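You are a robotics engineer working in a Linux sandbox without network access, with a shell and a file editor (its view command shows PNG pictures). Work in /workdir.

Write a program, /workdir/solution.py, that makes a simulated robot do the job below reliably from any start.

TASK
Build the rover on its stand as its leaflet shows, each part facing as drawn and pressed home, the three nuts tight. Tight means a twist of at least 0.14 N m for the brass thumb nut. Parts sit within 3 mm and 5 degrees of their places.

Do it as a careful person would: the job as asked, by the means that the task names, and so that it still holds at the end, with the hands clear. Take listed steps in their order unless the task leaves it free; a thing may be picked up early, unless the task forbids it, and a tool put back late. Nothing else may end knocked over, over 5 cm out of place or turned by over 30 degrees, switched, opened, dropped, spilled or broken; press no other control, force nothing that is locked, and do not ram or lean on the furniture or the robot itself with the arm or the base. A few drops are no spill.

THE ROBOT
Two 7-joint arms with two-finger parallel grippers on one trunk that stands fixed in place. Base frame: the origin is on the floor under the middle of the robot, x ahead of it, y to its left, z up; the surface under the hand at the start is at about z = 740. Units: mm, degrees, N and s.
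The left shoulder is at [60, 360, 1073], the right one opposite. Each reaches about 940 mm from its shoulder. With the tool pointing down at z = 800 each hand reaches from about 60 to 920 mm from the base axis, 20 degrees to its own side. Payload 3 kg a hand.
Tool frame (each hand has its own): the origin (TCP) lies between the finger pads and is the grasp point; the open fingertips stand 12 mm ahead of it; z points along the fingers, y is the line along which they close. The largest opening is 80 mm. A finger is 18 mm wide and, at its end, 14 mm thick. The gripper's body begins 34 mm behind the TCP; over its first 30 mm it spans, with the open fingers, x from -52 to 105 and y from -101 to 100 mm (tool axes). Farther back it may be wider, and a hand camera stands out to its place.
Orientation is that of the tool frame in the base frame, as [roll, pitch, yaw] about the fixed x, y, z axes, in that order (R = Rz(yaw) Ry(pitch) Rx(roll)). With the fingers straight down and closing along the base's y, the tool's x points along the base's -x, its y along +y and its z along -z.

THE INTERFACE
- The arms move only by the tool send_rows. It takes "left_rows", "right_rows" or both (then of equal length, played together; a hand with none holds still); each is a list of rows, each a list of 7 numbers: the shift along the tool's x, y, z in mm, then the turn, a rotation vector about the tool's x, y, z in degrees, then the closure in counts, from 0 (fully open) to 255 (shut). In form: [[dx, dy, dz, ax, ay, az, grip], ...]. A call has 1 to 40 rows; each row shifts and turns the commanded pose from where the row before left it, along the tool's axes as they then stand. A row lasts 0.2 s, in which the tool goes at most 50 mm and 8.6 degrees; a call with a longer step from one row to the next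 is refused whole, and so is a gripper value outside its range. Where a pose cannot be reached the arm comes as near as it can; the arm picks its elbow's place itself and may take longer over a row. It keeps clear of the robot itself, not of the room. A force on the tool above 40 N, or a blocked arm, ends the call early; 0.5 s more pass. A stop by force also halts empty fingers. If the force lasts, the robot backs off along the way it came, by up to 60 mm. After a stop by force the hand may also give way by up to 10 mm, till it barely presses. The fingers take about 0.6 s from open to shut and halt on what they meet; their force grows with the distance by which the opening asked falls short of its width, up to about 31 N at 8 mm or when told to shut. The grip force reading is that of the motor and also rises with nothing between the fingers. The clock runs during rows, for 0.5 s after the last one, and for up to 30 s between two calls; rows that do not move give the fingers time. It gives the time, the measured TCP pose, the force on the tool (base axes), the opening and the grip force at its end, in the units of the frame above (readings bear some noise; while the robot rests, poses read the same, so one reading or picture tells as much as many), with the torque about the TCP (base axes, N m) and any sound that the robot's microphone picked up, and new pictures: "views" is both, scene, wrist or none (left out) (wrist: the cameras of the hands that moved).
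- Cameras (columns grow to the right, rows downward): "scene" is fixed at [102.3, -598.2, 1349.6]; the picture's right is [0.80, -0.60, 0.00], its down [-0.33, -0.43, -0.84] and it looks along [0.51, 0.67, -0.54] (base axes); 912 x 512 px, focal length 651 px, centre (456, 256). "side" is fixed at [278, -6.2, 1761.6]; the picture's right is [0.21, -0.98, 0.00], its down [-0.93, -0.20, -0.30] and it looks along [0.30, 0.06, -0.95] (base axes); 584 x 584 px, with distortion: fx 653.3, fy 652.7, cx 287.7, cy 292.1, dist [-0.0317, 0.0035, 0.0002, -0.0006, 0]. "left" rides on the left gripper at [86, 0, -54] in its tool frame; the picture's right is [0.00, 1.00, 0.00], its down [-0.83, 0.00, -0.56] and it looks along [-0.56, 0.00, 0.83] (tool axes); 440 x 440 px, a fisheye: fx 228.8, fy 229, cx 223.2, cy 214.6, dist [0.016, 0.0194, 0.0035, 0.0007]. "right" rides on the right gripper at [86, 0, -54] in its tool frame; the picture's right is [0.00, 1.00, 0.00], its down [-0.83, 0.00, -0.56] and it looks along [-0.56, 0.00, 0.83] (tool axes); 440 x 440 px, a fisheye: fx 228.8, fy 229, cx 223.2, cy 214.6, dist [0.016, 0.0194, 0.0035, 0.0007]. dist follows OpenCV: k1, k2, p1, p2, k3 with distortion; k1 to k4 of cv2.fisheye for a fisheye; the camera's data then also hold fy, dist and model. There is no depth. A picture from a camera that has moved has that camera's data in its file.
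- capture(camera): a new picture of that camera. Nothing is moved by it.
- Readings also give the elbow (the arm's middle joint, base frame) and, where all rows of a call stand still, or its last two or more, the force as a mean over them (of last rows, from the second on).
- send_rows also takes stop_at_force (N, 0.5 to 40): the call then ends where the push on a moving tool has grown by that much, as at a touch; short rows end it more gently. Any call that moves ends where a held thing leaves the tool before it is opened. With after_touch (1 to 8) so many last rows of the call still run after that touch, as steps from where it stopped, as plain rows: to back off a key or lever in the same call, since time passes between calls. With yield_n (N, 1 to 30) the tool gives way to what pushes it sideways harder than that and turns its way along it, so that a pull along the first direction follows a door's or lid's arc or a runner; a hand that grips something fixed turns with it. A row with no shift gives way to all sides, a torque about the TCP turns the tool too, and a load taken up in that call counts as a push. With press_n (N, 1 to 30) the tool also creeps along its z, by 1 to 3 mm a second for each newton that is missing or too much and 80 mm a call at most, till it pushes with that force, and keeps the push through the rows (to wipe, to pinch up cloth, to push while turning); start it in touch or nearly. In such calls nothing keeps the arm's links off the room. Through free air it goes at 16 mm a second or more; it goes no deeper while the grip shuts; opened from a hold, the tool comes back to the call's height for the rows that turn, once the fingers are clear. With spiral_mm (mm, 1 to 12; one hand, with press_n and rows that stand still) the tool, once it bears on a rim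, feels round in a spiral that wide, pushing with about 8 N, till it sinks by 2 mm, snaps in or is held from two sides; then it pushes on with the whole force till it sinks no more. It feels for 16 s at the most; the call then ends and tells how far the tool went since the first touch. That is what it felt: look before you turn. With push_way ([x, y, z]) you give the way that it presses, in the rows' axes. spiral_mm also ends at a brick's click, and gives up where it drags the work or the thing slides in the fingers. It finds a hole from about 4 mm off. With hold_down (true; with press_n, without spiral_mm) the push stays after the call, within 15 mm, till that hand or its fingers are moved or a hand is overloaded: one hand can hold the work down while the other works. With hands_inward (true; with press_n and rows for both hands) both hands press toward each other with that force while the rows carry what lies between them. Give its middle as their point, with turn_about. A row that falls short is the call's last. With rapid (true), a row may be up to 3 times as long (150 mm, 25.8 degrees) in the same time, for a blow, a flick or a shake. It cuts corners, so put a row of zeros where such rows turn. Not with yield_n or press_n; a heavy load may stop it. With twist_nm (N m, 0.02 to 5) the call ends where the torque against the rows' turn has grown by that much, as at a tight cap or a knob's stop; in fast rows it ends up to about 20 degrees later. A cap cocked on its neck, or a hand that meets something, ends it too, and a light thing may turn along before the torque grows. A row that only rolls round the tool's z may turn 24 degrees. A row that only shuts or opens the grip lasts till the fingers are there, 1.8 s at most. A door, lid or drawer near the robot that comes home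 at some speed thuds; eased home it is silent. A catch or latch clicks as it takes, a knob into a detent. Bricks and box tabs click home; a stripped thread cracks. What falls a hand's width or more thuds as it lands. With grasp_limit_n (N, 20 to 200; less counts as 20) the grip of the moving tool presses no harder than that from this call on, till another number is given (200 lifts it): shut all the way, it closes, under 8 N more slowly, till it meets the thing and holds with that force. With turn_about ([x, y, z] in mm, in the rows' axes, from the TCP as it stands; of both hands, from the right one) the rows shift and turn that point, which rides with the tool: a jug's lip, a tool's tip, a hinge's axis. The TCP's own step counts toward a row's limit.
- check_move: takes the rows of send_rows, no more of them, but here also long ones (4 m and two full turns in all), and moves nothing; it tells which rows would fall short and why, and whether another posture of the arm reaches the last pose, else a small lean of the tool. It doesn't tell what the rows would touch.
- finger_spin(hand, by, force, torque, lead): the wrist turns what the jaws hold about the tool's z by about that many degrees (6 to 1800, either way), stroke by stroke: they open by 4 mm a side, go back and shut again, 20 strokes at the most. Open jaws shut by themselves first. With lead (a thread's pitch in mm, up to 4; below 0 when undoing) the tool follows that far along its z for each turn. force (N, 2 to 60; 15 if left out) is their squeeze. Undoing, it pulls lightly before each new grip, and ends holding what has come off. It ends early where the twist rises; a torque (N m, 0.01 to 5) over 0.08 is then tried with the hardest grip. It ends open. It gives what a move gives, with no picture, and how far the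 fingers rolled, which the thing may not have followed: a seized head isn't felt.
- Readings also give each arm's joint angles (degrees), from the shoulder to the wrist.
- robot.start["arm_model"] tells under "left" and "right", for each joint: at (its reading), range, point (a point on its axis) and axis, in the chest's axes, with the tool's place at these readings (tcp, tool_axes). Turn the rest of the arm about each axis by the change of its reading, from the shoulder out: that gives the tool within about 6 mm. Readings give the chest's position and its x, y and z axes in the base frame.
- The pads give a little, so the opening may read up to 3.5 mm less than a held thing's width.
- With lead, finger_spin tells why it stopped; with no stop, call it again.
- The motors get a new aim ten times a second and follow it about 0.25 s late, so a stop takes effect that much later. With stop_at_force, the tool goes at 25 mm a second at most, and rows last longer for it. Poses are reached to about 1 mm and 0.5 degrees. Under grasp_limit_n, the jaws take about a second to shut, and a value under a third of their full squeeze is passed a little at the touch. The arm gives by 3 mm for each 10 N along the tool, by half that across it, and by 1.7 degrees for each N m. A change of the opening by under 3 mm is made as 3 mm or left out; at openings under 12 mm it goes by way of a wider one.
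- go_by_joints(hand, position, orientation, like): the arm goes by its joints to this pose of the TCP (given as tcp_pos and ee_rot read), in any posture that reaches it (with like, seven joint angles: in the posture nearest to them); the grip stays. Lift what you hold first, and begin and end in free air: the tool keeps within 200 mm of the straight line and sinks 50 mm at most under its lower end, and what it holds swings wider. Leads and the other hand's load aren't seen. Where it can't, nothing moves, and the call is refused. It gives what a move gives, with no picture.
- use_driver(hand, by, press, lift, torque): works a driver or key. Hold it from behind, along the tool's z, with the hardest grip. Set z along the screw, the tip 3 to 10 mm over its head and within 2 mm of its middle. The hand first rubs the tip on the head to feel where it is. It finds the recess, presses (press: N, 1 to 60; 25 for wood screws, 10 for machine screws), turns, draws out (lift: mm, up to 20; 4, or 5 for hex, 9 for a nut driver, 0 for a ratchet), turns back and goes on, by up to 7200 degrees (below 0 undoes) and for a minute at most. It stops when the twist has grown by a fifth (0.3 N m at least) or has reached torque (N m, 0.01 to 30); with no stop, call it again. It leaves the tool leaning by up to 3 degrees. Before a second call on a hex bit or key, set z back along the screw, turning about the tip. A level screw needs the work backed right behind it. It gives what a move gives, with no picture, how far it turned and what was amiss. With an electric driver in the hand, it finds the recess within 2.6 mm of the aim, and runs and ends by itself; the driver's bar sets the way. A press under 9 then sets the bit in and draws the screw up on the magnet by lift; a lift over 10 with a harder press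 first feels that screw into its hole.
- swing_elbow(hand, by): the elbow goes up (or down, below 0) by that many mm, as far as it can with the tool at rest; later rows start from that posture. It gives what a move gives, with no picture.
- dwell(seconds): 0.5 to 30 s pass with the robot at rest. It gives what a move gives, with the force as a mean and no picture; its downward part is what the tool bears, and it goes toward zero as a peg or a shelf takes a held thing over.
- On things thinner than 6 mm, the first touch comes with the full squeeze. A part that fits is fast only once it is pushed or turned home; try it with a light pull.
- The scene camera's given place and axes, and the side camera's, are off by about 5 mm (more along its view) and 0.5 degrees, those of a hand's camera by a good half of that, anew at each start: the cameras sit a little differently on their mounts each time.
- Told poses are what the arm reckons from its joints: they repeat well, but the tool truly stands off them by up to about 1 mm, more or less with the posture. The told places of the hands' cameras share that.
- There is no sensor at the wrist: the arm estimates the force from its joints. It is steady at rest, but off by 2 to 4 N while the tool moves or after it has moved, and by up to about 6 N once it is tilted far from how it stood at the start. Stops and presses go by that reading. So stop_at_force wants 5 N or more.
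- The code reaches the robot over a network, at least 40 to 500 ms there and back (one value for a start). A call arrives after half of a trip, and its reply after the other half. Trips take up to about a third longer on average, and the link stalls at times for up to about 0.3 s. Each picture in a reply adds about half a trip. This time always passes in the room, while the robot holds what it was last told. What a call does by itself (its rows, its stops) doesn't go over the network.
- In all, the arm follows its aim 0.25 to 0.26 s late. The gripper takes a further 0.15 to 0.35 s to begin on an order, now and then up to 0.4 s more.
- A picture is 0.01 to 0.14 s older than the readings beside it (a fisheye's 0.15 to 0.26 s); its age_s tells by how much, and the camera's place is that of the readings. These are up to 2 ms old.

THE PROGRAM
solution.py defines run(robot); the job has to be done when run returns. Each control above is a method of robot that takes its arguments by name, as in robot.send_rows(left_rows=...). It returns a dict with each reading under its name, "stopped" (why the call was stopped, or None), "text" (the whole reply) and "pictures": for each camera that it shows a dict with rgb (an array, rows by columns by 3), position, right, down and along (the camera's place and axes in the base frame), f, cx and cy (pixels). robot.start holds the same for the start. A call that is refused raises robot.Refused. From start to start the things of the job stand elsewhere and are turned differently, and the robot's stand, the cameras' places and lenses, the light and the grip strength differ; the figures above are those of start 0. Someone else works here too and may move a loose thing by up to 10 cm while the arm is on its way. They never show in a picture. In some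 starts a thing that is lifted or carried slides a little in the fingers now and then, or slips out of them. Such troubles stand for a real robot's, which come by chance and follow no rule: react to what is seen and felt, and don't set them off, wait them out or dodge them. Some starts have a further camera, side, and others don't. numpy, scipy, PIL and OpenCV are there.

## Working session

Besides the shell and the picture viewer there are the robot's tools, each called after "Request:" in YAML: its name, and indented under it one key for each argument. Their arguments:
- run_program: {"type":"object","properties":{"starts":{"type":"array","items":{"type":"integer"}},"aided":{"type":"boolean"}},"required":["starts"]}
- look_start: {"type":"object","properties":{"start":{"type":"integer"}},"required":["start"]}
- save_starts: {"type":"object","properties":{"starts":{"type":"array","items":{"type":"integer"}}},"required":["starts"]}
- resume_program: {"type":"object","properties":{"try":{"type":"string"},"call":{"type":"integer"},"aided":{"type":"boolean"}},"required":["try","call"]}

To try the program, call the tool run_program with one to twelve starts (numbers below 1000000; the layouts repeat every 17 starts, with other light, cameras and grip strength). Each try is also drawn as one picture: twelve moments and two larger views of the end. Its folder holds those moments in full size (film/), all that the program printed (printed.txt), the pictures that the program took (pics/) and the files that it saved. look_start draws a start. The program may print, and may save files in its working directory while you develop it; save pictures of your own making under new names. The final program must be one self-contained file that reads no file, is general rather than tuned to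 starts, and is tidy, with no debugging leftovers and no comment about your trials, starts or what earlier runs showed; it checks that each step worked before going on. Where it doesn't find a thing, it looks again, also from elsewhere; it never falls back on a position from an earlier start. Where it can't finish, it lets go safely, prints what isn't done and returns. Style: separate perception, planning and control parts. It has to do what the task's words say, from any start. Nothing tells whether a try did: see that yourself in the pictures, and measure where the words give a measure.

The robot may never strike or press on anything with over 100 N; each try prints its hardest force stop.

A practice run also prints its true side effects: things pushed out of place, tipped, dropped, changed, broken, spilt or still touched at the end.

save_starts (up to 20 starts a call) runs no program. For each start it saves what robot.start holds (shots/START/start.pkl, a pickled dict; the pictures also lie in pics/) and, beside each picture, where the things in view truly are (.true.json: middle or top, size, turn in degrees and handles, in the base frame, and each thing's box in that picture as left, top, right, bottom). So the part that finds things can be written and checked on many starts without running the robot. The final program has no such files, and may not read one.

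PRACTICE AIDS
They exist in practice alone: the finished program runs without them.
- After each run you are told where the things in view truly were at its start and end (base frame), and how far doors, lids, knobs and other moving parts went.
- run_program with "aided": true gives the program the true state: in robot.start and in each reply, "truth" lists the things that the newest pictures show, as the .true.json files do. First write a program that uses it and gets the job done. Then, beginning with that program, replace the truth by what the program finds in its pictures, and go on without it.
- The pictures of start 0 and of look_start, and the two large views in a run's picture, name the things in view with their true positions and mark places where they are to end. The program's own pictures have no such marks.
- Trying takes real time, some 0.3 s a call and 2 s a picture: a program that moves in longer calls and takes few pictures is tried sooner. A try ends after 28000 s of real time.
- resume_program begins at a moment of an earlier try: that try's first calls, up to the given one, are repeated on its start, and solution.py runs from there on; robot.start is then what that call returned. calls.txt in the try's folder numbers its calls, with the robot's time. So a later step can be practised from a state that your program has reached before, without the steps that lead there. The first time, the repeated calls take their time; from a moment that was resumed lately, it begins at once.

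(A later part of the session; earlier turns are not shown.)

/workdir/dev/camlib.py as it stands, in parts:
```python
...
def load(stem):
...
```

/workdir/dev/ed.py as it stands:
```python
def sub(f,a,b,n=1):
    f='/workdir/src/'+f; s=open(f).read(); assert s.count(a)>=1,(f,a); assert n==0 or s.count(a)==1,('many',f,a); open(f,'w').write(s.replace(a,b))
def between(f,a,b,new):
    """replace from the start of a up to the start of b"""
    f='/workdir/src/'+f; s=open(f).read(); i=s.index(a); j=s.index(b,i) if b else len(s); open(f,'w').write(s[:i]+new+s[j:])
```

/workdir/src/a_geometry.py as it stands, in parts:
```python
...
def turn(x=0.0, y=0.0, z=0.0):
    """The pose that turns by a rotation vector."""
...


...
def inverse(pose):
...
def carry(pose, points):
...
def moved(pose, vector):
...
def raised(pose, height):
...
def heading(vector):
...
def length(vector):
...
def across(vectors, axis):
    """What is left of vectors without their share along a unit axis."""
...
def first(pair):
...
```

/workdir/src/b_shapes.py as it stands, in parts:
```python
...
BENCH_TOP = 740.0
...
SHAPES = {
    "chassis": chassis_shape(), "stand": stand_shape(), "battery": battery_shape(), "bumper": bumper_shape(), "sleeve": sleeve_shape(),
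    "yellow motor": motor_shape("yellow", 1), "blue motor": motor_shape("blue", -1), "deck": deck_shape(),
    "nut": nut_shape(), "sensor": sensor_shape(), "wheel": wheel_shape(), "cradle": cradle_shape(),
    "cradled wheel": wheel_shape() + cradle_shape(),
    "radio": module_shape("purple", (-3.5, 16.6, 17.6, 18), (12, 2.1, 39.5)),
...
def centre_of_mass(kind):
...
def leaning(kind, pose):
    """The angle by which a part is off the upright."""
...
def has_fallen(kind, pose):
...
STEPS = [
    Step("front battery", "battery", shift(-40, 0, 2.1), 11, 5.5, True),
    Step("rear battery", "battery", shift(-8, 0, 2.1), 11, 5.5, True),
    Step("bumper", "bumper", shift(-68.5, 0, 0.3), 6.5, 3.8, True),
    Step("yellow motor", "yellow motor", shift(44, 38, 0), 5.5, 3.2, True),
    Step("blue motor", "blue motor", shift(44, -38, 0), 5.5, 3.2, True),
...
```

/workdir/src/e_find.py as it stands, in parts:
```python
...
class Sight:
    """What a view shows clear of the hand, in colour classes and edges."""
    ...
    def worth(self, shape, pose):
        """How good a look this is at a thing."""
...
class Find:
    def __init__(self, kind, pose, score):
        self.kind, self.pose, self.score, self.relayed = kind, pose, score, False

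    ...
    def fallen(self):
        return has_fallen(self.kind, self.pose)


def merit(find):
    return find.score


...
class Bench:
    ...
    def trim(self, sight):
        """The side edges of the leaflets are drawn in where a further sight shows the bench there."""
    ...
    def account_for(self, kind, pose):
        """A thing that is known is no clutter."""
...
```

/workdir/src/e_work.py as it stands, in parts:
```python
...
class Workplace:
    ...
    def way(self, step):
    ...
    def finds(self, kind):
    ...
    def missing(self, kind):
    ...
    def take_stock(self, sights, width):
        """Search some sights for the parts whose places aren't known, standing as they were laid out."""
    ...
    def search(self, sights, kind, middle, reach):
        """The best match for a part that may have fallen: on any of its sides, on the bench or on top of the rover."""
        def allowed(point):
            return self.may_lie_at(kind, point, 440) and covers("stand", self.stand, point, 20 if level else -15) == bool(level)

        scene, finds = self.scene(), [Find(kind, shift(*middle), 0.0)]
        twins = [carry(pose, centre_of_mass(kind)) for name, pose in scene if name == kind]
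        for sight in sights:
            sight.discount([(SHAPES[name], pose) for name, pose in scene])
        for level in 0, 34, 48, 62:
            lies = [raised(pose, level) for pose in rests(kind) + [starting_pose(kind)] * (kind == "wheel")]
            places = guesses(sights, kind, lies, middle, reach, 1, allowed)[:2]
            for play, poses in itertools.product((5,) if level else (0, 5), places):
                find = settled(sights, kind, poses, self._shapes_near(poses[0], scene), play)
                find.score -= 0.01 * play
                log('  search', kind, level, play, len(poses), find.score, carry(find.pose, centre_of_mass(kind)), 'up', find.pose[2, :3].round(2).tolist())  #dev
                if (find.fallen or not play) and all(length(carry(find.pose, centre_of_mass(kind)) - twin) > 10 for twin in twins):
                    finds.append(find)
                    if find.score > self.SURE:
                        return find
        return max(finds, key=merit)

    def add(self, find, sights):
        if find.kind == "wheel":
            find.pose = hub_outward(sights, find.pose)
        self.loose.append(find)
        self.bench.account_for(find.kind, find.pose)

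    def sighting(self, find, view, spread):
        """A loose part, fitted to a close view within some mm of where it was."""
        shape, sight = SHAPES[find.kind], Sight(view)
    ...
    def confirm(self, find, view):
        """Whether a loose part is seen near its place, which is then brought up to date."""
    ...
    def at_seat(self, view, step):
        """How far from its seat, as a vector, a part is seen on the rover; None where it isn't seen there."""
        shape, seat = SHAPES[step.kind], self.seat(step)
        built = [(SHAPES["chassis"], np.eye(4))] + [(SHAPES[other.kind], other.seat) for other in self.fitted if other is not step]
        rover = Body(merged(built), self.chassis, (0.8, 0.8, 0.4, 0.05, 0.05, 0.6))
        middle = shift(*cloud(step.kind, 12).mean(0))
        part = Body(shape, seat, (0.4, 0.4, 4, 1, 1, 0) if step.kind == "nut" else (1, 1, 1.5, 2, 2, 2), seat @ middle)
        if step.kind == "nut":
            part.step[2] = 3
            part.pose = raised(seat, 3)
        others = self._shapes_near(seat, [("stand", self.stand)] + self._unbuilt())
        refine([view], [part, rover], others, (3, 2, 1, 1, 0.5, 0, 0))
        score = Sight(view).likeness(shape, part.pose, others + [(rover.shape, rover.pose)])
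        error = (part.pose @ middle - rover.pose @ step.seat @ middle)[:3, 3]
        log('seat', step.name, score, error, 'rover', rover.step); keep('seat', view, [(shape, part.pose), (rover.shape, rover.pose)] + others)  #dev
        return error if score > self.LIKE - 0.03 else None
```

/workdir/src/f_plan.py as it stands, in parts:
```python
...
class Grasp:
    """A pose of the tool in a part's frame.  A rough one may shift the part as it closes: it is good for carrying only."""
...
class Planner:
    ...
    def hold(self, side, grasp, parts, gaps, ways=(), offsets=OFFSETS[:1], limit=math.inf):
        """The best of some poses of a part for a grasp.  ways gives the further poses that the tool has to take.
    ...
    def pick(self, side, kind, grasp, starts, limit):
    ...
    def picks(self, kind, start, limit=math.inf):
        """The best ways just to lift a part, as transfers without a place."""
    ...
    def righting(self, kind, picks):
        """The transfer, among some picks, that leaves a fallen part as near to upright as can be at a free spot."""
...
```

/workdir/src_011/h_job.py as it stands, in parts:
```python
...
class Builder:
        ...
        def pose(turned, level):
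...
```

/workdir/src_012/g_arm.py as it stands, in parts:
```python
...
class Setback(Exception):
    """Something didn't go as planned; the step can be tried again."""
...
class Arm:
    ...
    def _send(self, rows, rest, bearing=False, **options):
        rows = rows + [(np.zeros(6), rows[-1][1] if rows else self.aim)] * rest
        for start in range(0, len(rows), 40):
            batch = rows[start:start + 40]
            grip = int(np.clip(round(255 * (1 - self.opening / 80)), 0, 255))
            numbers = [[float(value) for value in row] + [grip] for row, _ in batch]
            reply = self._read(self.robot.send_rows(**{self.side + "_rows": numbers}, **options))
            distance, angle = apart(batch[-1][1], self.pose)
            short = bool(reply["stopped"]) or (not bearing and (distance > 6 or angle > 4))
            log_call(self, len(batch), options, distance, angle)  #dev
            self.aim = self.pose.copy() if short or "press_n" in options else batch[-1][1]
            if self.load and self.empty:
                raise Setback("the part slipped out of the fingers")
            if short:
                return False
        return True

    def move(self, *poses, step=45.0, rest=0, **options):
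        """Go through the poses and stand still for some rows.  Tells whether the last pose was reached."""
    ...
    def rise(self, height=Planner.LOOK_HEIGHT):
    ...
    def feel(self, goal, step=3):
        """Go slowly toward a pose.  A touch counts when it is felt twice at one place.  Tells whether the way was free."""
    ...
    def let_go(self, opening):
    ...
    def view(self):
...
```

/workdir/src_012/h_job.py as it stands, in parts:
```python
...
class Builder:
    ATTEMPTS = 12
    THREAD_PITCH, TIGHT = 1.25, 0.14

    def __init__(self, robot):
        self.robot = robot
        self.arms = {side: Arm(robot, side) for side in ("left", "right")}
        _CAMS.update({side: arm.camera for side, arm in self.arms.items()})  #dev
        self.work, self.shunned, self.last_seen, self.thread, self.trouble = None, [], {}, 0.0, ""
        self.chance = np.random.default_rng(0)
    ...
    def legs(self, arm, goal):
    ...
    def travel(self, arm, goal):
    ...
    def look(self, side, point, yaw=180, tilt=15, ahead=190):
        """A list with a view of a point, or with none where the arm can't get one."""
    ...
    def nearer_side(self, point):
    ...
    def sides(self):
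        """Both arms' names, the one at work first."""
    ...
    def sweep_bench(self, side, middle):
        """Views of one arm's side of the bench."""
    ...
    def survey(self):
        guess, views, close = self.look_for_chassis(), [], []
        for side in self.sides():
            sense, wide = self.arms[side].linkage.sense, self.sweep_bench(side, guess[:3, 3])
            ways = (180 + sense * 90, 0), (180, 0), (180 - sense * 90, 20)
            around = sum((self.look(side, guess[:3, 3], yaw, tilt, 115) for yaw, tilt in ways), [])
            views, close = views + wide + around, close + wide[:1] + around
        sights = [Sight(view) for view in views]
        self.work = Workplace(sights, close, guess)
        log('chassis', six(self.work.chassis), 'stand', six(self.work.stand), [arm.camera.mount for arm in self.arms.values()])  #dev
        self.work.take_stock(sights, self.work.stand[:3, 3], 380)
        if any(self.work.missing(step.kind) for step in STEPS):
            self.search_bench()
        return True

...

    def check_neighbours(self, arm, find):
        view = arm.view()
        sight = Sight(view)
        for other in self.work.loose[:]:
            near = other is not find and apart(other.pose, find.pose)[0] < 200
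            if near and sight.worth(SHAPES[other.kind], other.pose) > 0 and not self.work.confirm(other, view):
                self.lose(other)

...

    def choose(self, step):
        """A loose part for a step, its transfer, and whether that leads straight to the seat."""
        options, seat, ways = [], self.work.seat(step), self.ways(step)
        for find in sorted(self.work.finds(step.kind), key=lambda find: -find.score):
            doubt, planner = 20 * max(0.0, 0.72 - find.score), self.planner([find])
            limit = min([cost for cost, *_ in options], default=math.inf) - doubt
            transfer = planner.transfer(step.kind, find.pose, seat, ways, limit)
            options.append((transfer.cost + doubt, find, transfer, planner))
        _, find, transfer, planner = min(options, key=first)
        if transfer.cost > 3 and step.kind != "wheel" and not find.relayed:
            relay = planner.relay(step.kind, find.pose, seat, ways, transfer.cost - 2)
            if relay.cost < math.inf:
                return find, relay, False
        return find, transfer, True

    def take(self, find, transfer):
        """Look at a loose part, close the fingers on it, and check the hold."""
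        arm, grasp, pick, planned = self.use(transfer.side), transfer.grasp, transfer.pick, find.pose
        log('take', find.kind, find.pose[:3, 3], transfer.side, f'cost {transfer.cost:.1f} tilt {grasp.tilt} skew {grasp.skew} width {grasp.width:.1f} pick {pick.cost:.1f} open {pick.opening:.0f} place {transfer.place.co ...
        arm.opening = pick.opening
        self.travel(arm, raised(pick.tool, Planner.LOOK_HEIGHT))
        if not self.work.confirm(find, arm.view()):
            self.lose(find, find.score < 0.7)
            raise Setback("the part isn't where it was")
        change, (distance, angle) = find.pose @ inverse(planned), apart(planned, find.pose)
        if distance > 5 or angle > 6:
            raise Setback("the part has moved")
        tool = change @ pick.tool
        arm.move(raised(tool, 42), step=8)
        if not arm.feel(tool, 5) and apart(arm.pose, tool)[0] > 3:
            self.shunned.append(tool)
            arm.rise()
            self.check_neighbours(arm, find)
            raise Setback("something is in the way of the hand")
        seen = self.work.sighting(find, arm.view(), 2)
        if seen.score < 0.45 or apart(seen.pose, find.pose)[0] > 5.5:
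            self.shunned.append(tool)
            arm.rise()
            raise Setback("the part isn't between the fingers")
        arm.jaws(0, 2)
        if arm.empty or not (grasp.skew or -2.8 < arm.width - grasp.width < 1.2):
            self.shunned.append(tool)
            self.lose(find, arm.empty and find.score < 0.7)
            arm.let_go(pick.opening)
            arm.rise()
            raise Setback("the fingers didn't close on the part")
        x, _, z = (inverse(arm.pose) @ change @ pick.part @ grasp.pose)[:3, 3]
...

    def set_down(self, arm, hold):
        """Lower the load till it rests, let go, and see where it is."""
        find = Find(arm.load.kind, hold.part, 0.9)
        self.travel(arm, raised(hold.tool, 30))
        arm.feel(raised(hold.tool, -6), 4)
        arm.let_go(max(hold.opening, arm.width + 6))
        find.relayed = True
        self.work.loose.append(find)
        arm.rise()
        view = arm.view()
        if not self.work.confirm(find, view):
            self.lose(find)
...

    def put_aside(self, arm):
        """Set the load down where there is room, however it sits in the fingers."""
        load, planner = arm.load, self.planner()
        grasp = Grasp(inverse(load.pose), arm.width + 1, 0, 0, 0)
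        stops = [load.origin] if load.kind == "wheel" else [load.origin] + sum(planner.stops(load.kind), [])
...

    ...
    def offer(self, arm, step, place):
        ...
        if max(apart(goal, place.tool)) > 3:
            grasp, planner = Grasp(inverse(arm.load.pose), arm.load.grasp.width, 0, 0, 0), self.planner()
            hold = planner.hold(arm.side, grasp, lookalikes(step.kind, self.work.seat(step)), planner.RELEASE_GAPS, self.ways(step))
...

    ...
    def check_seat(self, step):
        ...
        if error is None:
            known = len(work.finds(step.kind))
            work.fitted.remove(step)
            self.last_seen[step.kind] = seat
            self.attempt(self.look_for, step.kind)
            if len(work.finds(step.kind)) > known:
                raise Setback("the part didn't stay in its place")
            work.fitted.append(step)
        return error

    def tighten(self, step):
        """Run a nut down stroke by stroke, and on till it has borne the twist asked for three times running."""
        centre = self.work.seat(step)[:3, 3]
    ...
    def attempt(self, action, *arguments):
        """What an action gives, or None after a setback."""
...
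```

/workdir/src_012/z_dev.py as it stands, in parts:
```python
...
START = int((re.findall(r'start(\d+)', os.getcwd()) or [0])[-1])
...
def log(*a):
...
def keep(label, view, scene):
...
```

```bash
cd /workdir; python3 - <<'E'
exec(open('/workdir/dev/ed.py').read())
sub('g_arm.py','''            if self.load and self.empty:
''','''            if self.load and "left the tool" in str(reply["stopped"]) and not self.empty:
                self.move(rest=4)
            if self.load and self.empty:
''')
sub('e_find.py','self.kind, self.pose, self.score, self.relayed = kind, pose, score, False','self.kind, self.pose, self.score = kind, pose, score')
sub('h_job.py','ATTEMPTS = 12','ATTEMPTS = 16')
between('h_job.py','''        self.work.take_stock(sights, self.work.stand[:3, 3], 380)''','''    def check_neighbours''','''        self.work.take_stock(sights, 350)
        if any(self.work.missing(step.kind) for step in STEPS):
            self.work.take_stock(self.sights_of_bench(), 440)
        return True

    def sights_of_bench(self):
        middle, views = self.work.stand[:3, 3] + np.r_[self.chance.uniform(-30, 30, 2), 0], []
        for side in self.sides():
            sense = -self.arms[side].linkage.sense
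            views += self.sweep_bench(side, middle)
            for x, y, yaw in (-140, 20, 180), (20, 100, 180 - sense * 70), (-30, 300, 180):
                views += self.look(side, (middle[0] + x, middle[1] + sense * y, BENCH_TOP), yaw, 10, 150)
        return [Sight(view) for view in views]

    def sights_around(self, point, ahead):
        side, yaws = self.nearer_side(point), np.array([180, 110, 250]) + self.chance.uniform(-15, 15)
        sights = [Sight(view) for yaw in yaws for view in self.look(side, point, yaw, 10, ahead)]
        for sight in sights:
            self.work.bench.trim(sight)
        return sights

    def discover(self, kind, sights, middle, reach):
        """A part that some sights show within reach of a point, or None.  A doubtful match gets a closer look."""
        find = self.work.search(sights, kind, middle, reach)
        if 0.4 < find.score < self.work.SURE:
            sights = self.sights_around(find.centre, 90)
            find = self.work.search(sights, kind, find.centre, 40)
        log('discover', kind, find.score, find.centre, 'up', find.pose[2, :3].round(2).tolist(), 'yaw', heading(find.pose[:3, 0]), 'fallen', find.fallen)  #dev
        [keep('discover', sight.view, [(SHAPES[kind], find.pose)]) for sight in sights[-3:]]  #dev
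        return self.work.add(find, sights) if find.score > self.work.LIKE + 0.06 * find.fallen else None

    def look_for(self, kind):
        """Search where a part was last seen, then all over the bench."""
        work, find = self.work, None
        if kind in self.last_seen:
            spot = np.r_[self.last_seen.pop(kind)[:2], BENCH_TOP]
            find = self.discover(kind, self.sights_around(spot, 170), spot, 190)
        find = find or self.discover(kind, self.sights_of_bench(), work.stand[:3, 3], 450)
        if not find:
            work.impostors = [(name, pose) for name, pose in work.impostors if name != kind]
        return find

    def lose(self, find, suspect=False):
        """Forget a part's place.  A suspect that never matched well is taken for something else."""
        self.work.loose.remove(find)
        self.last_seen[find.kind] = find.centre
        if suspect and find.score < 0.7 and not find.fallen:
            self.work.impostors.append((find.kind, find.pose))

''')
sub('e_find.py','''        return has_fallen(self.kind, self.pose)
''','''        return has_fallen(self.kind, self.pose)

    @property
    def centre(self):
        return carry(self.pose, centre_of_mass(self.kind))
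''')
sub('e_work.py','''        self.bench.account_for(find.kind, find.pose)

''','''        self.bench.account_for(find.kind, find.pose)
        return find

''')
sub('e_work.py','''find.score, carry(find.pose, centre_of_mass(kind)), 'up\'''','''find.score, find.centre, 'up\'''')
sub('e_work.py','all(length(carry(find.pose, centre_of_mass(kind)) - twin) > 10 for twin in twins)','all(length(find.centre - twin) > 10 for twin in twins)')
between('h_job.py','''    def choose(self, step):''','''    def take(self''','''    def choose(self, step):
        """A loose part, its transfer, and whether that leads straight to the step's seat.  A fallen part comes first."""
        for find in self.work.loose:
            if find.fallen:
                return find, self.planner([find]).righting(find.kind, self.planner().picks(find.kind, find.pose)), False
        options, seat, ways = [], self.work.seat(step), self.ways(step)
        for find in sorted(self.work.finds(step.kind), key=merit, reverse=True):
            doubt, planner = 20 * max(0.0, 0.72 - find.score), self.planner([find])
            limit = min([cost for cost, *_ in options], default=math.inf) - doubt
            transfer = planner.transfer(step.kind, find.pose, seat, ways, limit)
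            options.append((transfer.cost + doubt, find, transfer, planner))
        _, find, transfer, planner = min(options, key=first)
        if transfer.cost > (12 if step.kind == "wheel" else 3):
            relay = planner.relay(step.kind, find.pose, seat, ways, transfer.cost - 2)
            if relay.cost < math.inf:
                return find, relay, False
        return find, transfer, True

''')
sub('h_job.py','skew {grasp.skew}','rough {grasp.rough}')
sub('h_job.py','''        if not self.work.confirm(find, arm.view()):
            self.lose(find, find.score < 0.7)
''','''        view = arm.view()
        if not self.work.confirm(find, view) and (not find.fallen or Sight(view).worth(SHAPES[find.kind], find.pose) > 0):
            self.shunned += [pick.tool] if find.fallen else []
            self.lose(find, True)
''')
sub('h_job.py','not (grasp.skew or -2.8','not (grasp.rough or -2.8')
sub('h_job.py','self.lose(find, arm.empty and find.score < 0.7)','self.lose(find, arm.empty)')
sub('h_job.py','''        self.lose(find, find.score < 0.7)

    # Fitting''','''        self.lose(find, True)

    # Fitting''')
between('h_job.py','''    def set_down(self''','''    def put_aside''','''    def set_down(self, arm, hold):
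        """Lower the load till it rests, let go, and see how it lies."""
        find = Find(arm.load.kind, hold.part, 1.0)
        self.travel(arm, raised(hold.tool, 30))
        arm.feel(raised(hold.tool, -6), 4)
        arm.let_go(max(hold.opening, arm.width + 6))
        self.last_seen[find.kind] = find.centre
        arm.rise(80)
        self.look_for(find.kind)

''')
sub('h_job.py','Grasp(inverse(load.pose), arm.width + 1, 0, 0, 0)','Grasp(inverse(load.pose), arm.width + 1, rough=True)')
sub('h_job.py','Grasp(inverse(arm.load.pose), arm.load.grasp.width, 0, 0, 0)','Grasp(inverse(arm.load.pose), arm.load.grasp.width)')
between('h_job.py','''            known = len(work.finds(step.kind))''','''        return error

    def tighten''','''            work.fitted.remove(step)
            self.last_seen[step.kind] = seat
            find = self.attempt(self.look_for, step.kind)
            if find:
                aside = across(find.centre - carry(work.seat(step), centre_of_mass(step.kind)), work.way(step))
                if length(aside) > 5 or leaning(step.kind, find.pose) > 15:
                    raise Setback("the part didn't stay in its place")
                work.loose.remove(find)
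            work.fitted.append(step)
''')
E
python3 dev/build.py dev; python3 dev/names.py; cat dev/build.py; grep -h " seat " runs/012_start*/log.txt | awk '{for(i=1;i<=NF;i++) if($i ~ /^0\.[0-9][0-9]$/){print $i, $4,$5; break}}' | sort -n | head; grep -h "stock" runs/012_start12[0-3]/log.txt | cut -c1-220 | head -24
```

```text
2248 lines
unused globals ['LIKENESS', 'START', 'material', 'run', 'time']
unused methods []
unknown attrs ['Refused', 'align_vectors', 'as_matrix', 'as_rotvec', 'at', 'capture', 'default_rng', 'findall', 'from_euler', 'from_matrix', 'getcwd', 'go_by_joints', 'lru_cache', 'send_rows', 'suppress', 'uniform', 'vertices']
long lines 4
"""python3 dev/build.py final | dev [extra.py]"""
import sys,glob,re
mode=sys.argv[1]
parts=[open(f).read().strip('\n') for f in sorted(glob.glob('/workdir/src/[a-i]_*.py'))]
text='\n\n\n'.join(parts)+'\n'
if mode=='final':
    text=''.join(l for l in text.splitlines(True) if not l.rstrip().endswith('#dev'))
else:
    text+='\n\n'+open('/workdir/src/z_dev.py').read()
    for f in sys.argv[2:]: text+='\n\n'+open(f).read()
open('/workdir/solution.py','w').write(text)
compile(text,'solution.py','exec'); print(len(text.splitlines()),'lines')
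0.58 rear sleeve
0.60 left sleeve
0.60 rear sleeve
0.60 right sleeve
0.62 deck 0.62
0.64 deck 0.64
0.64 rear sleeve
0.65 rear sleeve
0.66 rear sleeve
0.67 rear sleeve
[45 t=68] stock deck [(0.98, [761.0, 223.0], -10)]
[45 t=68] stock bumper [(0.96, [506.0, 133.0], 177)]
[45 t=68] stock yellow motor [(0.96, [693.0, 109.0], 91), (0.32, [454.0, 82.0], -34), (0.27, [644.0, -154.0], 47), (0.24, [824.0, 286.0], 171)]
[45 t=68] stock blue motor [(0.93, [643.0, -262.0], 180)]
[45 t=68] stock wheel [(0.93, [606.0, -186.0], 0), (0.92, [606.0, 145.0], 180)]
[45 t=68] stock battery [(0.98, [478.0, 233.0], 14), (0.96, [658.0, 275.0], 11)]
[45 t=68] stock sensor [(0.88, [841.0, -277.0], -162)]
[45 t=68] stock radio [(0.73, [496.0, -64.0], 155)]
[45 t=68] stock driver [(0.92, [737.0, -194.0], -127)]
[45 t=68] stock nut [(1.05, [510.0, -237.0], -15), (1.05, [665.0, -132.0], -7), (1.0, [468.0, 70.0], 1), (0.35, [445.0, 288.0], 8), (0.32, [730.0, 288.0], -12), (0.31, [671.0, 289.0], -4), (0.29, [751.0, 286.0], -5), (0.
[45 t=68] stock sleeve [(0.92, [673.0, -217.0], -2), (0.85, [550.0, -5.0], 5), (0.74, [503.0, -289.0], -18), (0.44, [450.0, 236.0], -4), (0.42, [450.0, 171.0], -4), (0.37, [591.0, -58.0], 6), (0.37, [590.0, 17.0], -5), (
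[44 t=58] stock deck [(0.99, [845.0, 174.0], -97)]
[44 t=58] stock bumper [(0.95, [868.0, 295.0], 125)]
[44 t=58] stock yellow motor [(0.95, [606.0, 164.0], 4), (0.37, [691.0, 101.0], -89), (0.31, [569.0, 279.0], 157), (0.29, [595.0, 19.0], 12)]
[44 t=58] stock blue motor [(0.9, [783.0, -126.0], 162)]
[44 t=58] stock wheel [(0.96, [706.0, 144.0], 0), (0.94, [706.0, -186.0], 0)]
[44 t=58] stock battery [(1.01, [582.0, 258.0], -20), (1.01, [677.0, 252.0], -11)]
[44 t=58] stock sensor [(0.89, [828.0, -300.0], -49)]
[44 t=58] stock radio [(0.95, [703.0, -133.0], -46)]
[44 t=58] stock driver [(0.96, [870.0, -122.0], -165)]
[44 t=58] stock nut [(1.07, [691.0, 78.0], 1), (1.07, [615.0, 23.0], -3), (1.07, [605.0, -236.0], -9), (0.33, [544.0, 288.0], 9), (0.27, [914.0, 289.0], -6), (0.24, [666.0, 288.0], 7), (0.24, [834.0, 290.0], -10), (0.24,
[44 t=58] stock sleeve [(0.94, [798.0, 82.0], 9), (0.88, [804.0, -232.0], -5), (0.87, [641.0, -124.0], -4), (0.45, [549.0, 170.0], 4), (0.44, [551.0, 254.0], -4), (0.43, [550.0, 321.0], -3), (0.28, [1000.0, -255.0], 6), 
[45 t=71] stock deck [(0.99, [766.0, 198.0], -161)]
[45 t=71] stock bumper [(0.86, [513.0, -13.0], -6)]
```

```bash
cd /workdir; cat > dev/x_drop.py <<'E'
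_rng = np.random.default_rng(START)
_done = set()
_insert = Builder.insert
def _dropping_insert(self, arm, step, place):
    fresh = step.name not in _done
    _done.add(step.name)
    if fresh and _rng.random() < (0.25 if step.kind in ('sleeve', 'nut') else 0.45):
        goal = place.part @ inverse(arm.load.pose)
        poses = sum(self.legs(arm, moved(goal, -self.work.way(step) * (step.entry + 14))), [])
        n = int(len(poses) * 0.9 * _rng.random() ** 2)
        arm.move(*poses[:n + 1])
        tilt = _rng.uniform(-35, 35) * (step.kind not in ('deck', 'wheel'))
        arm.move(raised(arm.aim, 8) @ turn(y=tilt))
        log('DROP', step.name, (arm.pose @ arm.load.pose)[:3, 3], 'tilt', tilt); print('drop', step.name)
        arm.opening = min(80, arm.width + 12); arm.move(rest=2)
        arm.move(raised(arm.aim, 25))
        arm.opening = 0; arm.move(rest=5)
    _insert(self, arm, step, place)
Builder.insert = _dropping_insert
E
python3 dev/build.py dev dev/x_drop.py
```

```text
2269 lines
```

Request:
run_program:
  starts: [132,133,134,135,136,142]

```text
start 132: the program ran to its end; ended at 2540 s after 1423 calls; force stops 0; side effects: none; picture: runs/013_start132/film.png
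truly, at the start (base frame, mm): controller deck middle [722.0, 299.0, 750.0], turned -37.0 degrees; spacer sleeve middle [591.0, -221.0, 754.0], turned -106.0 degrees; spacer sleeve middle [789.0, 9.0, 754.0], turned 161.0 degrees; spacer sleeve middle [500.0, -71.0, 754.0], turned 106.0 degrees; yellow gear motor middle [691.0, 149.0, 751.0], turned 109.0 degrees; rover wheel middle [606.0, 195.0, 771.0], turned 0.0 degrees; battery middle [540.0, 153.0, 747.0], turned -84.0 degrees; blue gear motor middle [458.0, 60.0, 751.0], turned -21.0 degrees; rover wheel middle [606.0, -135.0, 771.0], turned -180.0 degrees; battery middle [509.0, 225.0, 747.0], turned -65.0 degrees; brass thumb nut middle [731.0, -126.0, 748.0], turned 90.0 degrees; brass thumb nut middle [673.0, -219.0, 748.0], turned 46.0 degrees; brass thumb nut middle [665.0, -171.0, 748.0], turned -91.0 degrees; driver module middle [801.0, -77.0, 750.0], turned 100.0 degrees; radio module middle [828.0, -254.0, 760.0], turned -40.0 degrees; range sensor middle [764.0, -178.0, 754.0], turned -17.0 degrees
truly, at the end (base frame, mm): controller deck middle [722.0, 299.0, 750.0], turned -37.0 degrees; spacer sleeve middle [738.0, 30.0, 784.0], turned 29.0 degrees; spacer sleeve middle [655.0, 71.0, 784.0], turned -115.0 degrees; spacer sleeve middle [500.0, -71.0, 754.0], turned 106.0 degrees; yellow gear motor middle [724.0, 68.0, 781.0], turned -90.0 degrees; rover wheel middle [605.0, 199.0, 771.0], turned -175.0 degrees; battery middle [640.0, 30.0, 779.0], turned -90.0 degrees; blue gear motor middle [724.0, -8.0, 781.0], turned -90.0 degrees; rover wheel middle [606.0, -135.0, 771.0], turned -180.0 degrees; battery middle [672.0, 30.0, 779.0], turned -90.0 degrees; brass thumb nut middle [731.0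, -126.0, 748.0], turned 90.0 degrees; brass thumb nut middle [673.0, -219.0, 748.0], turned 46.0 degrees; brass thumb nut middle [665.0, -171.0, 748.0], turned -91.0 degrees; driver module middle [801.0, -77.0, 750.0], turned 100.0 degrees; radio module middle [828.0, -254.0, 760.0], turned -40.0 degrees; range sensor middle [764.0, -178.0, 754.0], turned -17.0 degrees
drop front battery
setback [107] front battery the part slipped out of the fingers
setback [154] front battery the part isn't seen in its place
Not sure of the front battery: the part isn't seen in its place.
setback [231] bumper the part has moved
setback [241] bumper the part isn't between the fingers
setback [244] bumper the part has moved
setback [315] bumper the part doesn't go in
setback [381] bumper the part has moved
setback [415] bumper the part isn't seen in its place
Not sure of the bumper: the part isn't seen in its place.
setback [549] rear sleeve the part has moved
setback [585] left sleeve the part has moved
setback [677] right sleeve there is no way to take the part
setback [824] right sleeve the part isn't found
setback [886] right sleeve there is no way to take the part
setback [898] right sleeve there is no way to take the part
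setback [917] right sleeve there is no way to take the part
setback [949] right sleeve the part isn't where it was
setback [974] right sleeve the part has moved
setback [980] right sleeve the part isn't where it was
setback [996] right sleeve the part has moved
setback [1001] right sleeve the part isn't where it was
setback [1011] right sleeve there is no way to take the part
setback [1046] right sleeve the fingers didn't close on the part
setback [1198] right sleeve there is no way to take the part
setback [1368] right sleeve the part isn't where it was
setback [1396] right sleeve there is no way to take the part
setback [1419] right sleeve there is no way to take the part
Not done: right sleeve, deck, rear nut, left nut, right nut, sensor, driver module, radio module, left wheel, right wheel (there is no way to take the part).

start 133: the program ran to its end; ended at 1955 s after 1171 calls; force stops 0; side effects: none; picture: runs/013_start133/film.png
truly, at the start (base frame, mm): controller deck middle [725.0, 208.0, 750.0], turned 160.0 degrees; spacer sleeve middle [539.0, 26.0, 754.0], turned -2.0 degrees; spacer sleeve middle [590.0, -328.0, 754.0], turned 111.0 degrees; spacer sleeve middle [468.0, -196.0, 754.0], turned 44.0 degrees; yellow gear motor middle [508.0, -40.0, 751.0], turned 179.0 degrees; rover wheel middle [606.0, 95.0, 771.0], turned 0.0 degrees; battery middle [562.0, 176.0, 747.0], turned -67.0 degrees; blue gear motor middle [561.0, -164.0, 751.0], turned 169.0 degrees; rover wheel middle [606.0, -235.0, 771.0], turned -180.0 degrees; battery middle [500.0, 213.0, 747.0], turned -72.0 degrees; brass thumb nut middle [508.0, -254.0, 748.0], turned 169.0 degrees; brass thumb nut middle [796.0, -239.0, 748.0], turned -69.0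 degrees; brass thumb nut middle [633.0, -190.0, 748.0], turned -133.0 degrees; driver module middle [684.0, 53.0, 750.0], turned -30.0 degrees; radio module middle [702.0, -324.0, 760.0], turned -53.0 degrees; range sensor middle [754.0, -245.0, 754.0], turned 93.0 degrees
truly, at the end (base frame, mm): controller deck middle [696.0, -69.0, 808.0], turned -90.0 degrees; spacer sleeve middle [738.0, -68.0, 784.0], turned 86.0 degrees; spacer sleeve middle [656.0, -28.0, 784.0], turned 162.0 degrees; spacer sleeve middle [656.0, -111.0, 784.0], turned -55.0 degrees; yellow gear motor middle [724.0, -31.0, 781.0], turned -89.0 degrees; rover wheel middle [744.0, -6.0, 781.0], turned -179.0 degrees; battery middle [640.0, -70.0, 779.0], turned -90.0 degrees; blue gear motor middle [725.0, -107.0, 781.0], turned -90.0 degrees; rover wheel middle [745.0, -132.0, 781.0], turned -180.0 degrees; battery middle [672.0, -70.0, 779.0], turned -90.0 degrees; brass thumb nut middle [656.0, -29.0, 809.0], turned -134.0 degrees; brass thumb nut middle [738.0, -69.0, 809.0], turned -57.0 degrees; brass thumb nut middle [657.0, -111.0, 809.0], turned 13.0 degrees; driver module middle [708.0, -36.0, 812.0], turned -90.0 degrees; radio module middle [708.0, -102.0, 821.0], turned -89.0 degrees; range sensor middle [651.0, -69.0, 816.0], turned -89.0 degrees
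drop bumper
setback [126] bumper the part slipped out of the fingers
setback [229] yellow motor the part slipped out of the fingers
setback [317] rear sleeve the part isn't where it was
drop rear nut
setback [470] rear nut the part slipped out of the fingers
drop sensor
setback [874] sensor the part slipped out of the fingers
setback [978] driver module the part slipped out of the fingers
drop left wheel
setback [1084] left wheel the part slipped out of the fingers
setback [1100] left wheel the part has moved

start 134: the program ran to its end; ended at 1373 s after 815 calls; force stops 0; side effects: none; picture: runs/013_start134/film.png
truly, at the start (base frame, mm): controller deck middle [728.0, 73.0, 750.0], turned 3.0 degrees; spacer sleeve middle [585.0, -165.0, 754.0], turned 140.0 degrees; spacer sleeve middle [723.0, 167.0, 754.0], turned -151.0 degrees; spacer sleeve middle [482.0, -146.0, 754.0], turned -47.0 degrees; yellow gear motor middle [482.0, 244.0, 751.0], turned 69.0 degrees; rover wheel middle [606.0, 95.0, 771.0], turned 0.0 degrees; battery middle [620.0, 243.0, 747.0], turned -124.0 degrees; blue gear motor middle [708.0, -307.0, 751.0], turned 45.0 degrees; rover wheel middle [606.0, -235.0, 771.0], turned -180.0 degrees; battery middle [545.0, 177.0, 747.0], turned -130.0 degrees; brass thumb nut middle [788.0, -200.0, 748.0], turned 97.0 degrees; brass thumb nut middle [556.0, -344.0, 748.0], turned -106.0 degrees; brass thumb nut middle [534.0, -239.0, 748.0], turned 69.0 degrees; driver module middle [477.0, -89.0, 750.0], turned 64.0 degrees; radio module middle [530.0, -177.0, 760.0], turned -124.0 degrees; range sensor middle [578.0, -287.0, 754.0], turned -156.0 degrees
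truly, at the end (base frame, mm): controller deck middle [696.0, -69.0, 808.0], turned -90.0 degrees; spacer sleeve middle [738.0, -69.0, 784.0], turned 130.0 degrees; spacer sleeve middle [656.0, -29.0, 784.0], turned 126.0 degrees; spacer sleeve middle [656.0, -110.0, 784.0], turned -66.0 degrees; yellow gear motor middle [724.0, -31.0, 781.0], turned -90.0 degrees; rover wheel middle [606.0, 95.0, 771.0], turned 0.0 degrees; battery middle [672.0, -69.0, 779.0], turned -89.0 degrees; blue gear motor middle [724.0, -107.0, 781.0], turned -90.0 degrees; rover wheel middle [606.0, -235.0, 771.0], turned -180.0 degrees; battery middle [640.0, -69.0, 779.0], turned -89.0 degrees; brass thumb nut middle [831.0, -202.0, 751.0], turned 87.0 degrees; brass thumb nut middle [556.0, -344.0, 748.0], turned -106.0 degrees; brass thumb nut middle [534.0, -239.0, 748.0], turned 69.0 degrees; driver module middle [477.0, -89.0, 750.0], turned 64.0 degrees; radio module middle [530.0, -177.0, 760.0], turned -124.0 degrees; range sensor middle [578.0, -287.0, 754.0], turned -156.0 degrees
setback [53] front battery the part isn't between the fingers
setback [57] front battery the part isn't where it was
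drop blue motor
setback [223] blue motor the part slipped out of the fingers
drop left sleeve
setback [317] left sleeve the part slipped out of the fingers
drop deck
setback [438] deck the part slipped out of the fingers
drop rear nut
setback [497] rear nut the part slipped out of the fingers
setback [510] rear nut there is no way to take the part
setback [534] rear nut there is no way to take the part
setback [546] rear nut there is no way to take the part
setback [558] rear nut there is no way to take the part
setback [580] rear nut there is no way to take the part
setback [603] rear nut there is no way to take the part
setback [626] rear nut there is no way to take the part
setback [649] rear nut there is no way to take the part
setback [672] rear nut there is no way to take the part
setback [696] rear nut there is no way to take the part
setback [720] rear nut there is no way to take the part
setback [744] rear nut there is no way to take the part
setback [768] rear nut there is no way to take the part
setback [791] rear nut there is no way to take the part
setback [813] rear nut there is no way to take the part
Not done: rear nut, left nut, right nut, sensor, driver module, radio module, left wheel, right wheel (there is no way to take the part).

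start 135: the program ran to its end; ended at 525 s after 346 calls; force stops 0; side effects: none; picture: runs/013_start135/film.png
truly, at the start (base frame, mm): controller deck middle [744.0, 257.0, 750.0], turned -91.0 degrees; spacer sleeve middle [448.0, -89.0, 754.0], turned -75.0 degrees; spacer sleeve middle [667.0, -119.0, 754.0], turned 112.0 degrees; spacer sleeve middle [600.0, -62.0, 754.0], turned 107.0 degrees; yellow gear motor middle [686.0, 356.0, 751.0], turned -101.0 degrees; rover wheel middle [606.0, 195.0, 771.0], turned 0.0 degrees; battery middle [578.0, 321.0, 747.0], turned -85.0 degrees; blue gear motor middle [735.0, -175.0, 751.0], turned -51.0 degrees; rover wheel middle [606.0, -135.0, 771.0], turned -180.0 degrees; battery middle [517.0, 320.0, 747.0], turned -82.0 degrees; brass thumb nut middle [591.0, 140.0, 748.0], turned 161.0 degrees; brass thumb nut middle [734.0, -103.0, 748.0], turned 87.0 degrees; brass thumb nut middle [642.0, -201.0, 748.0], turned 174.0 degrees; driver module middle [522.0, -17.0, 750.0], turned 39.0 degrees; radio module middle [536.0, -227.0, 760.0], turned 166.0 degrees; range sensor middle [857.0, -185.0, 754.0], turned -70.0 degrees
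truly, at the end (base frame, mm): controller deck middle [744.0, 257.0, 750.0], turned -91.0 degrees; spacer sleeve middle [448.0, -89.0, 754.0], turned -75.0 degrees; spacer sleeve middle [667.0, -119.0, 754.0], turned 112.0 degrees; spacer sleeve middle [600.0, -62.0, 754.0], turned 107.0 degrees; yellow gear motor middle [686.0, 356.0, 751.0], turned -101.0 degrees; rover wheel middle [606.0, 195.0, 771.0], turned 0.0 degrees; battery middle [640.0, 31.0, 779.0], turned -90.0 degrees; blue gear motor middle [735.0, -175.0, 751.0], turned -51.0 degrees; rover wheel middle [606.0, -135.0, 771.0], turned -180.0 degrees; battery middle [672.0, 31.0, 779.0], turned -90.0 degrees; brass thumb nut middle [591.0, 140.0, 748.0], turned 161.0 degrees; brass thumb nut middle [734.0, -103.0, 748.0], turned 87.0 degrees; brass thumb nut middle [642.0, -201.0, 748.0], turned 174.0 degrees; driver module middle [522.0, -17.0, 750.0], turned 39.0 degrees; radio module middle [536.0, -227.0, 760.0], turned 166.0 degrees; range sensor middle [857.0, -185.0, 754.0], turned -70.0 degrees
drop rear battery
setback [138] rear battery the part slipped out of the fingers
setback [157] rear battery the part has moved
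setback [192] rear battery the part isn't seen in its place
Not sure of the rear battery: the part isn't seen in its place.
drop bumper
setback [214] bumper the part slipped out of the fingers
setback [265] bumper the part has moved
setback [271] bumper the part has moved
setback [277] bumper the part has moved
setback [283] bumper the part has moved
setback [288] bumper the part has moved
setback [294] bumper the part has moved
setback [300] bumper the part has moved
setback [308] bumper the part has moved
setback [314] bumper the part has moved
setback [320] bumper the part has moved
setback [326] bumper the part has moved
setback [332] bumper the part has moved
setback [338] bumper the part has moved
setback [344] bumper the part has moved
Not done: bumper, yellow motor, blue motor, rear sleeve, left sleeve, right sleeve, deck, rear nut, left nut, right nut, sensor, driver module, radio module, left wheel, right wheel (the part has moved).

start 136: the program ran to its end; ended at 1202 s after 581 calls; force stops 0; side effects: none; picture: runs/013_start136/film.png
truly, at the start (base frame, mm): controller deck middle [739.0, 272.0, 750.0], turned -91.0 degrees; spacer sleeve middle [620.0, -192.0, 754.0], turned -126.0 degrees; spacer sleeve middle [525.0, 17.0, 754.0], turned -173.0 degrees; spacer sleeve middle [548.0, 172.0, 754.0], turned 18.0 degrees; yellow gear motor middle [613.0, 308.0, 751.0], turned 98.0 degrees; rover wheel middle [606.0, 195.0, 771.0], turned 0.0 degrees; battery middle [539.0, 302.0, 747.0], turned -74.0 degrees; blue gear motor middle [493.0, -108.0, 751.0], turned -42.0 degrees; rover wheel middle [606.0, -135.0, 771.0], turned -180.0 degrees; battery middle [475.0, 159.0, 747.0], turned -117.0 degrees; brass thumb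 nut middle [751.0, -111.0, 748.0], turned -59.0 degrees; brass thumb nut middle [491.0, -251.0, 748.0], turned 114.0 degrees; brass thumb nut middle [685.0, -128.0, 748.0], turned -168.0 degrees; driver module middle [757.0, -258.0, 750.0], turned -96.0 degrees; radio module middle [574.0, -77.0, 760.0], turned 115.0 degrees; range sensor middle [518.0, 91.0, 754.0], turned -136.0 degrees
truly, at the end (base frame, mm): controller deck middle [739.0, 272.0, 750.0], turned -91.0 degrees; spacer sleeve middle [620.0, -192.0, 754.0], turned -126.0 degrees; spacer sleeve middle [525.0, 17.0, 754.0], turned -173.0 degrees; spacer sleeve middle [548.0, 172.0, 754.0], turned 18.0 degrees; yellow gear motor middle [647.0, 290.0, 749.0], turned 36.0 degrees; rover wheel middle [606.0, 195.0, 771.0], turned 0.0 degrees; battery middle [641.0, 30.0, 779.0], turned -90.0 degrees; blue gear motor middle [493.0, -108.0, 751.0], turned -42.0 degrees; rover wheel middle [606.0, -135.0, 771.0], turned -180.0 degrees; battery middle [673.0, 30.0, 779.0], turned -90.0 degrees; brass thumb nut middle [751.0, -111.0, 748.0], turned -59.0 degrees; brass thumb nut middle [491.0, -251.0, 748.0], turned 114.0 degrees; brass thumb nut middle [685.0, -128.0, 748.0], turned -168.0 degrees; driver module middle [757.0, -258.0, 750.0], turned -96.0 degrees; radio module middle [574.0, -77.0, 760.0], turned 115.0 degrees; range sensor middle [518.0, 91.0, 754.0], turned -136.0 degrees
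drop front battery
setback [61] front battery the part slipped out of the fingers
setback [135] front battery the fingers didn't close on the part
drop rear battery
setback [240] rear battery the part slipped out of the fingers
setback [378] yellow motor the part isn't where it was
drop yellow motor
setback [407] yellow motor the part slipped out of the fingers
setback [434] yellow motor the part isn't between the fingers
setback [438] yellow motor the part isn't where it was
setback [449] yellow motor there is no way to take the part
setback [459] yellow motor there is no way to take the part
setback [471] yellow motor there is no way to take the part
setback [483] yellow motor there is no way to take the part
setback [495] yellow motor there is no way to take the part
setback [507] yellow motor there is no way to take the part
setback [518] yellow motor there is no way to take the part
setback [530] yellow motor there is no way to take the part
setback [542] yellow motor there is no way to take the part
setback [553] yellow motor there is no way to take the part
setback [565] yellow motor there is no way to take the part
setback [577] yellow motor there is no way to take the part
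Not done: yellow motor, blue motor, rear sleeve, left sleeve, right sleeve, deck, rear nut, left nut, right nut, sensor, driver module, radio module, left wheel, right wheel (there is no way to take the part).

start 142: the program ran to its end; ended at 2298 s after 1438 calls; force stops 0; side effects: none; picture: runs/013_start142/film.png
truly, at the start (base frame, mm): controller deck middle [741.0, 200.0, 750.0], turned -140.0 degrees; spacer sleeve middle [537.0, -214.0, 754.0], turned 58.0 degrees; spacer sleeve middle [800.0, 18.0, 754.0], turned -117.0 degrees; spacer sleeve middle [609.0, -167.0, 754.0], turned 175.0 degrees; yellow gear motor middle [598.0, 245.0, 751.0], turned 167.0 degrees; rover wheel middle [606.0, 95.0, 771.0], turned 0.0 degrees; battery middle [525.0, 78.0, 747.0], turned -114.0 degrees; blue gear motor middle [486.0, -283.0, 751.0], turned -24.0 degrees; rover wheel middle [606.0, -235.0, 771.0], turned -180.0 degrees; battery middle [542.0, 232.0, 747.0], turned -116.0 degrees; brass thumb nut middle [463.0, 7.0, 748.0], turned -112.0 degrees; brass thumb nut middle [725.0, -261.0, 748.0], turned 8.0 degrees; brass thumb nut middle [903.0, -361.0, 748.0], turned -57.0 degrees; driver module middle [693.0, -198.0, 750.0], turned 85.0 degrees; radio module middle [715.0, -360.0, 760.0], turned -152.0 degrees; range sensor middle [683.0, 57.0, 754.0], turned 128.0 degrees
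truly, at the end (base frame, mm): controller deck middle [697.0, -70.0, 808.0], turned -90.0 degrees; spacer sleeve middle [657.0, -29.0, 784.0], turned 124.0 degrees; spacer sleeve middle [656.0, -111.0, 784.0], turned 156.0 degrees; spacer sleeve middle [739.0, -70.0, 784.0], turned 180.0 degrees; yellow gear motor middle [724.0, -32.0, 781.0], turned -90.0 degrees; rover wheel middle [606.0, 95.0, 771.0], turned 0.0 degrees; battery middle [640.0, -70.0, 779.0], turned -89.0 degrees; blue gear motor middle [724.0, -108.0, 781.0], turned -90.0 degrees; rover wheel middle [606.0, -235.0, 771.0], turned -180.0 degrees; brass thumb nut middle [656.0, -29.0, 809.0], turned -176.0 degrees; brass thumb nut middle [738.0, -70.0, 809.0], turned 18.0 degrees; brass thumb nut middle [656.0, -111.0, 809.0], turned -77.0 degrees; driver module middle [709.0, -37.0, 812.0], turned -90.0 degrees; radio module middle [765.0, -148.0, 756.0], turned -172.0 degrees; range sensor middle [651.0, -69.0, 816.0], turned -90.0 degrees; bumper middle [609.0, -70.0, 779.0], turned -90.0 degrees
drop front battery
setback [59] front battery the part slipped out of the fingers
drop blue motor
setback [231] blue motor the part slipped out of the fingers
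drop deck
setback [387] deck the part slipped out of the fingers
drop right nut
setback [702] right nut the part slipped out of the fingers
setback [718] right nut the part has moved
setback [963] sensor the part isn't where it was
drop radio module
setback [1149] radio module the part slipped out of the fingers
setback [1175] radio module there is no way to take the part
setback [1187] radio module there is no way to take the part
setback [1210] radio module there is no way to take the part
setback [1234] radio module there is no way to take the part
setback [1257] radio module there is no way to take the part
setback [1268] radio module there is no way to take the part
setback [1292] radio module there is no way to take the part
setback [1315] radio module there is no way to take the part
setback [1339] radio module there is no way to take the part
setback [1362] radio module there is no way to take the part
setback [1374] radio module there is no way to take the part
setback [1400] radio module there is no way to take the part
setback [1412] radio module there is no way to take the part
setback [1423] radio module there is no way to take the part
setback [1434] radio module there is no way to take the part
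Not done: radio module, left wheel, right wheel (there is no way to take the part).
```

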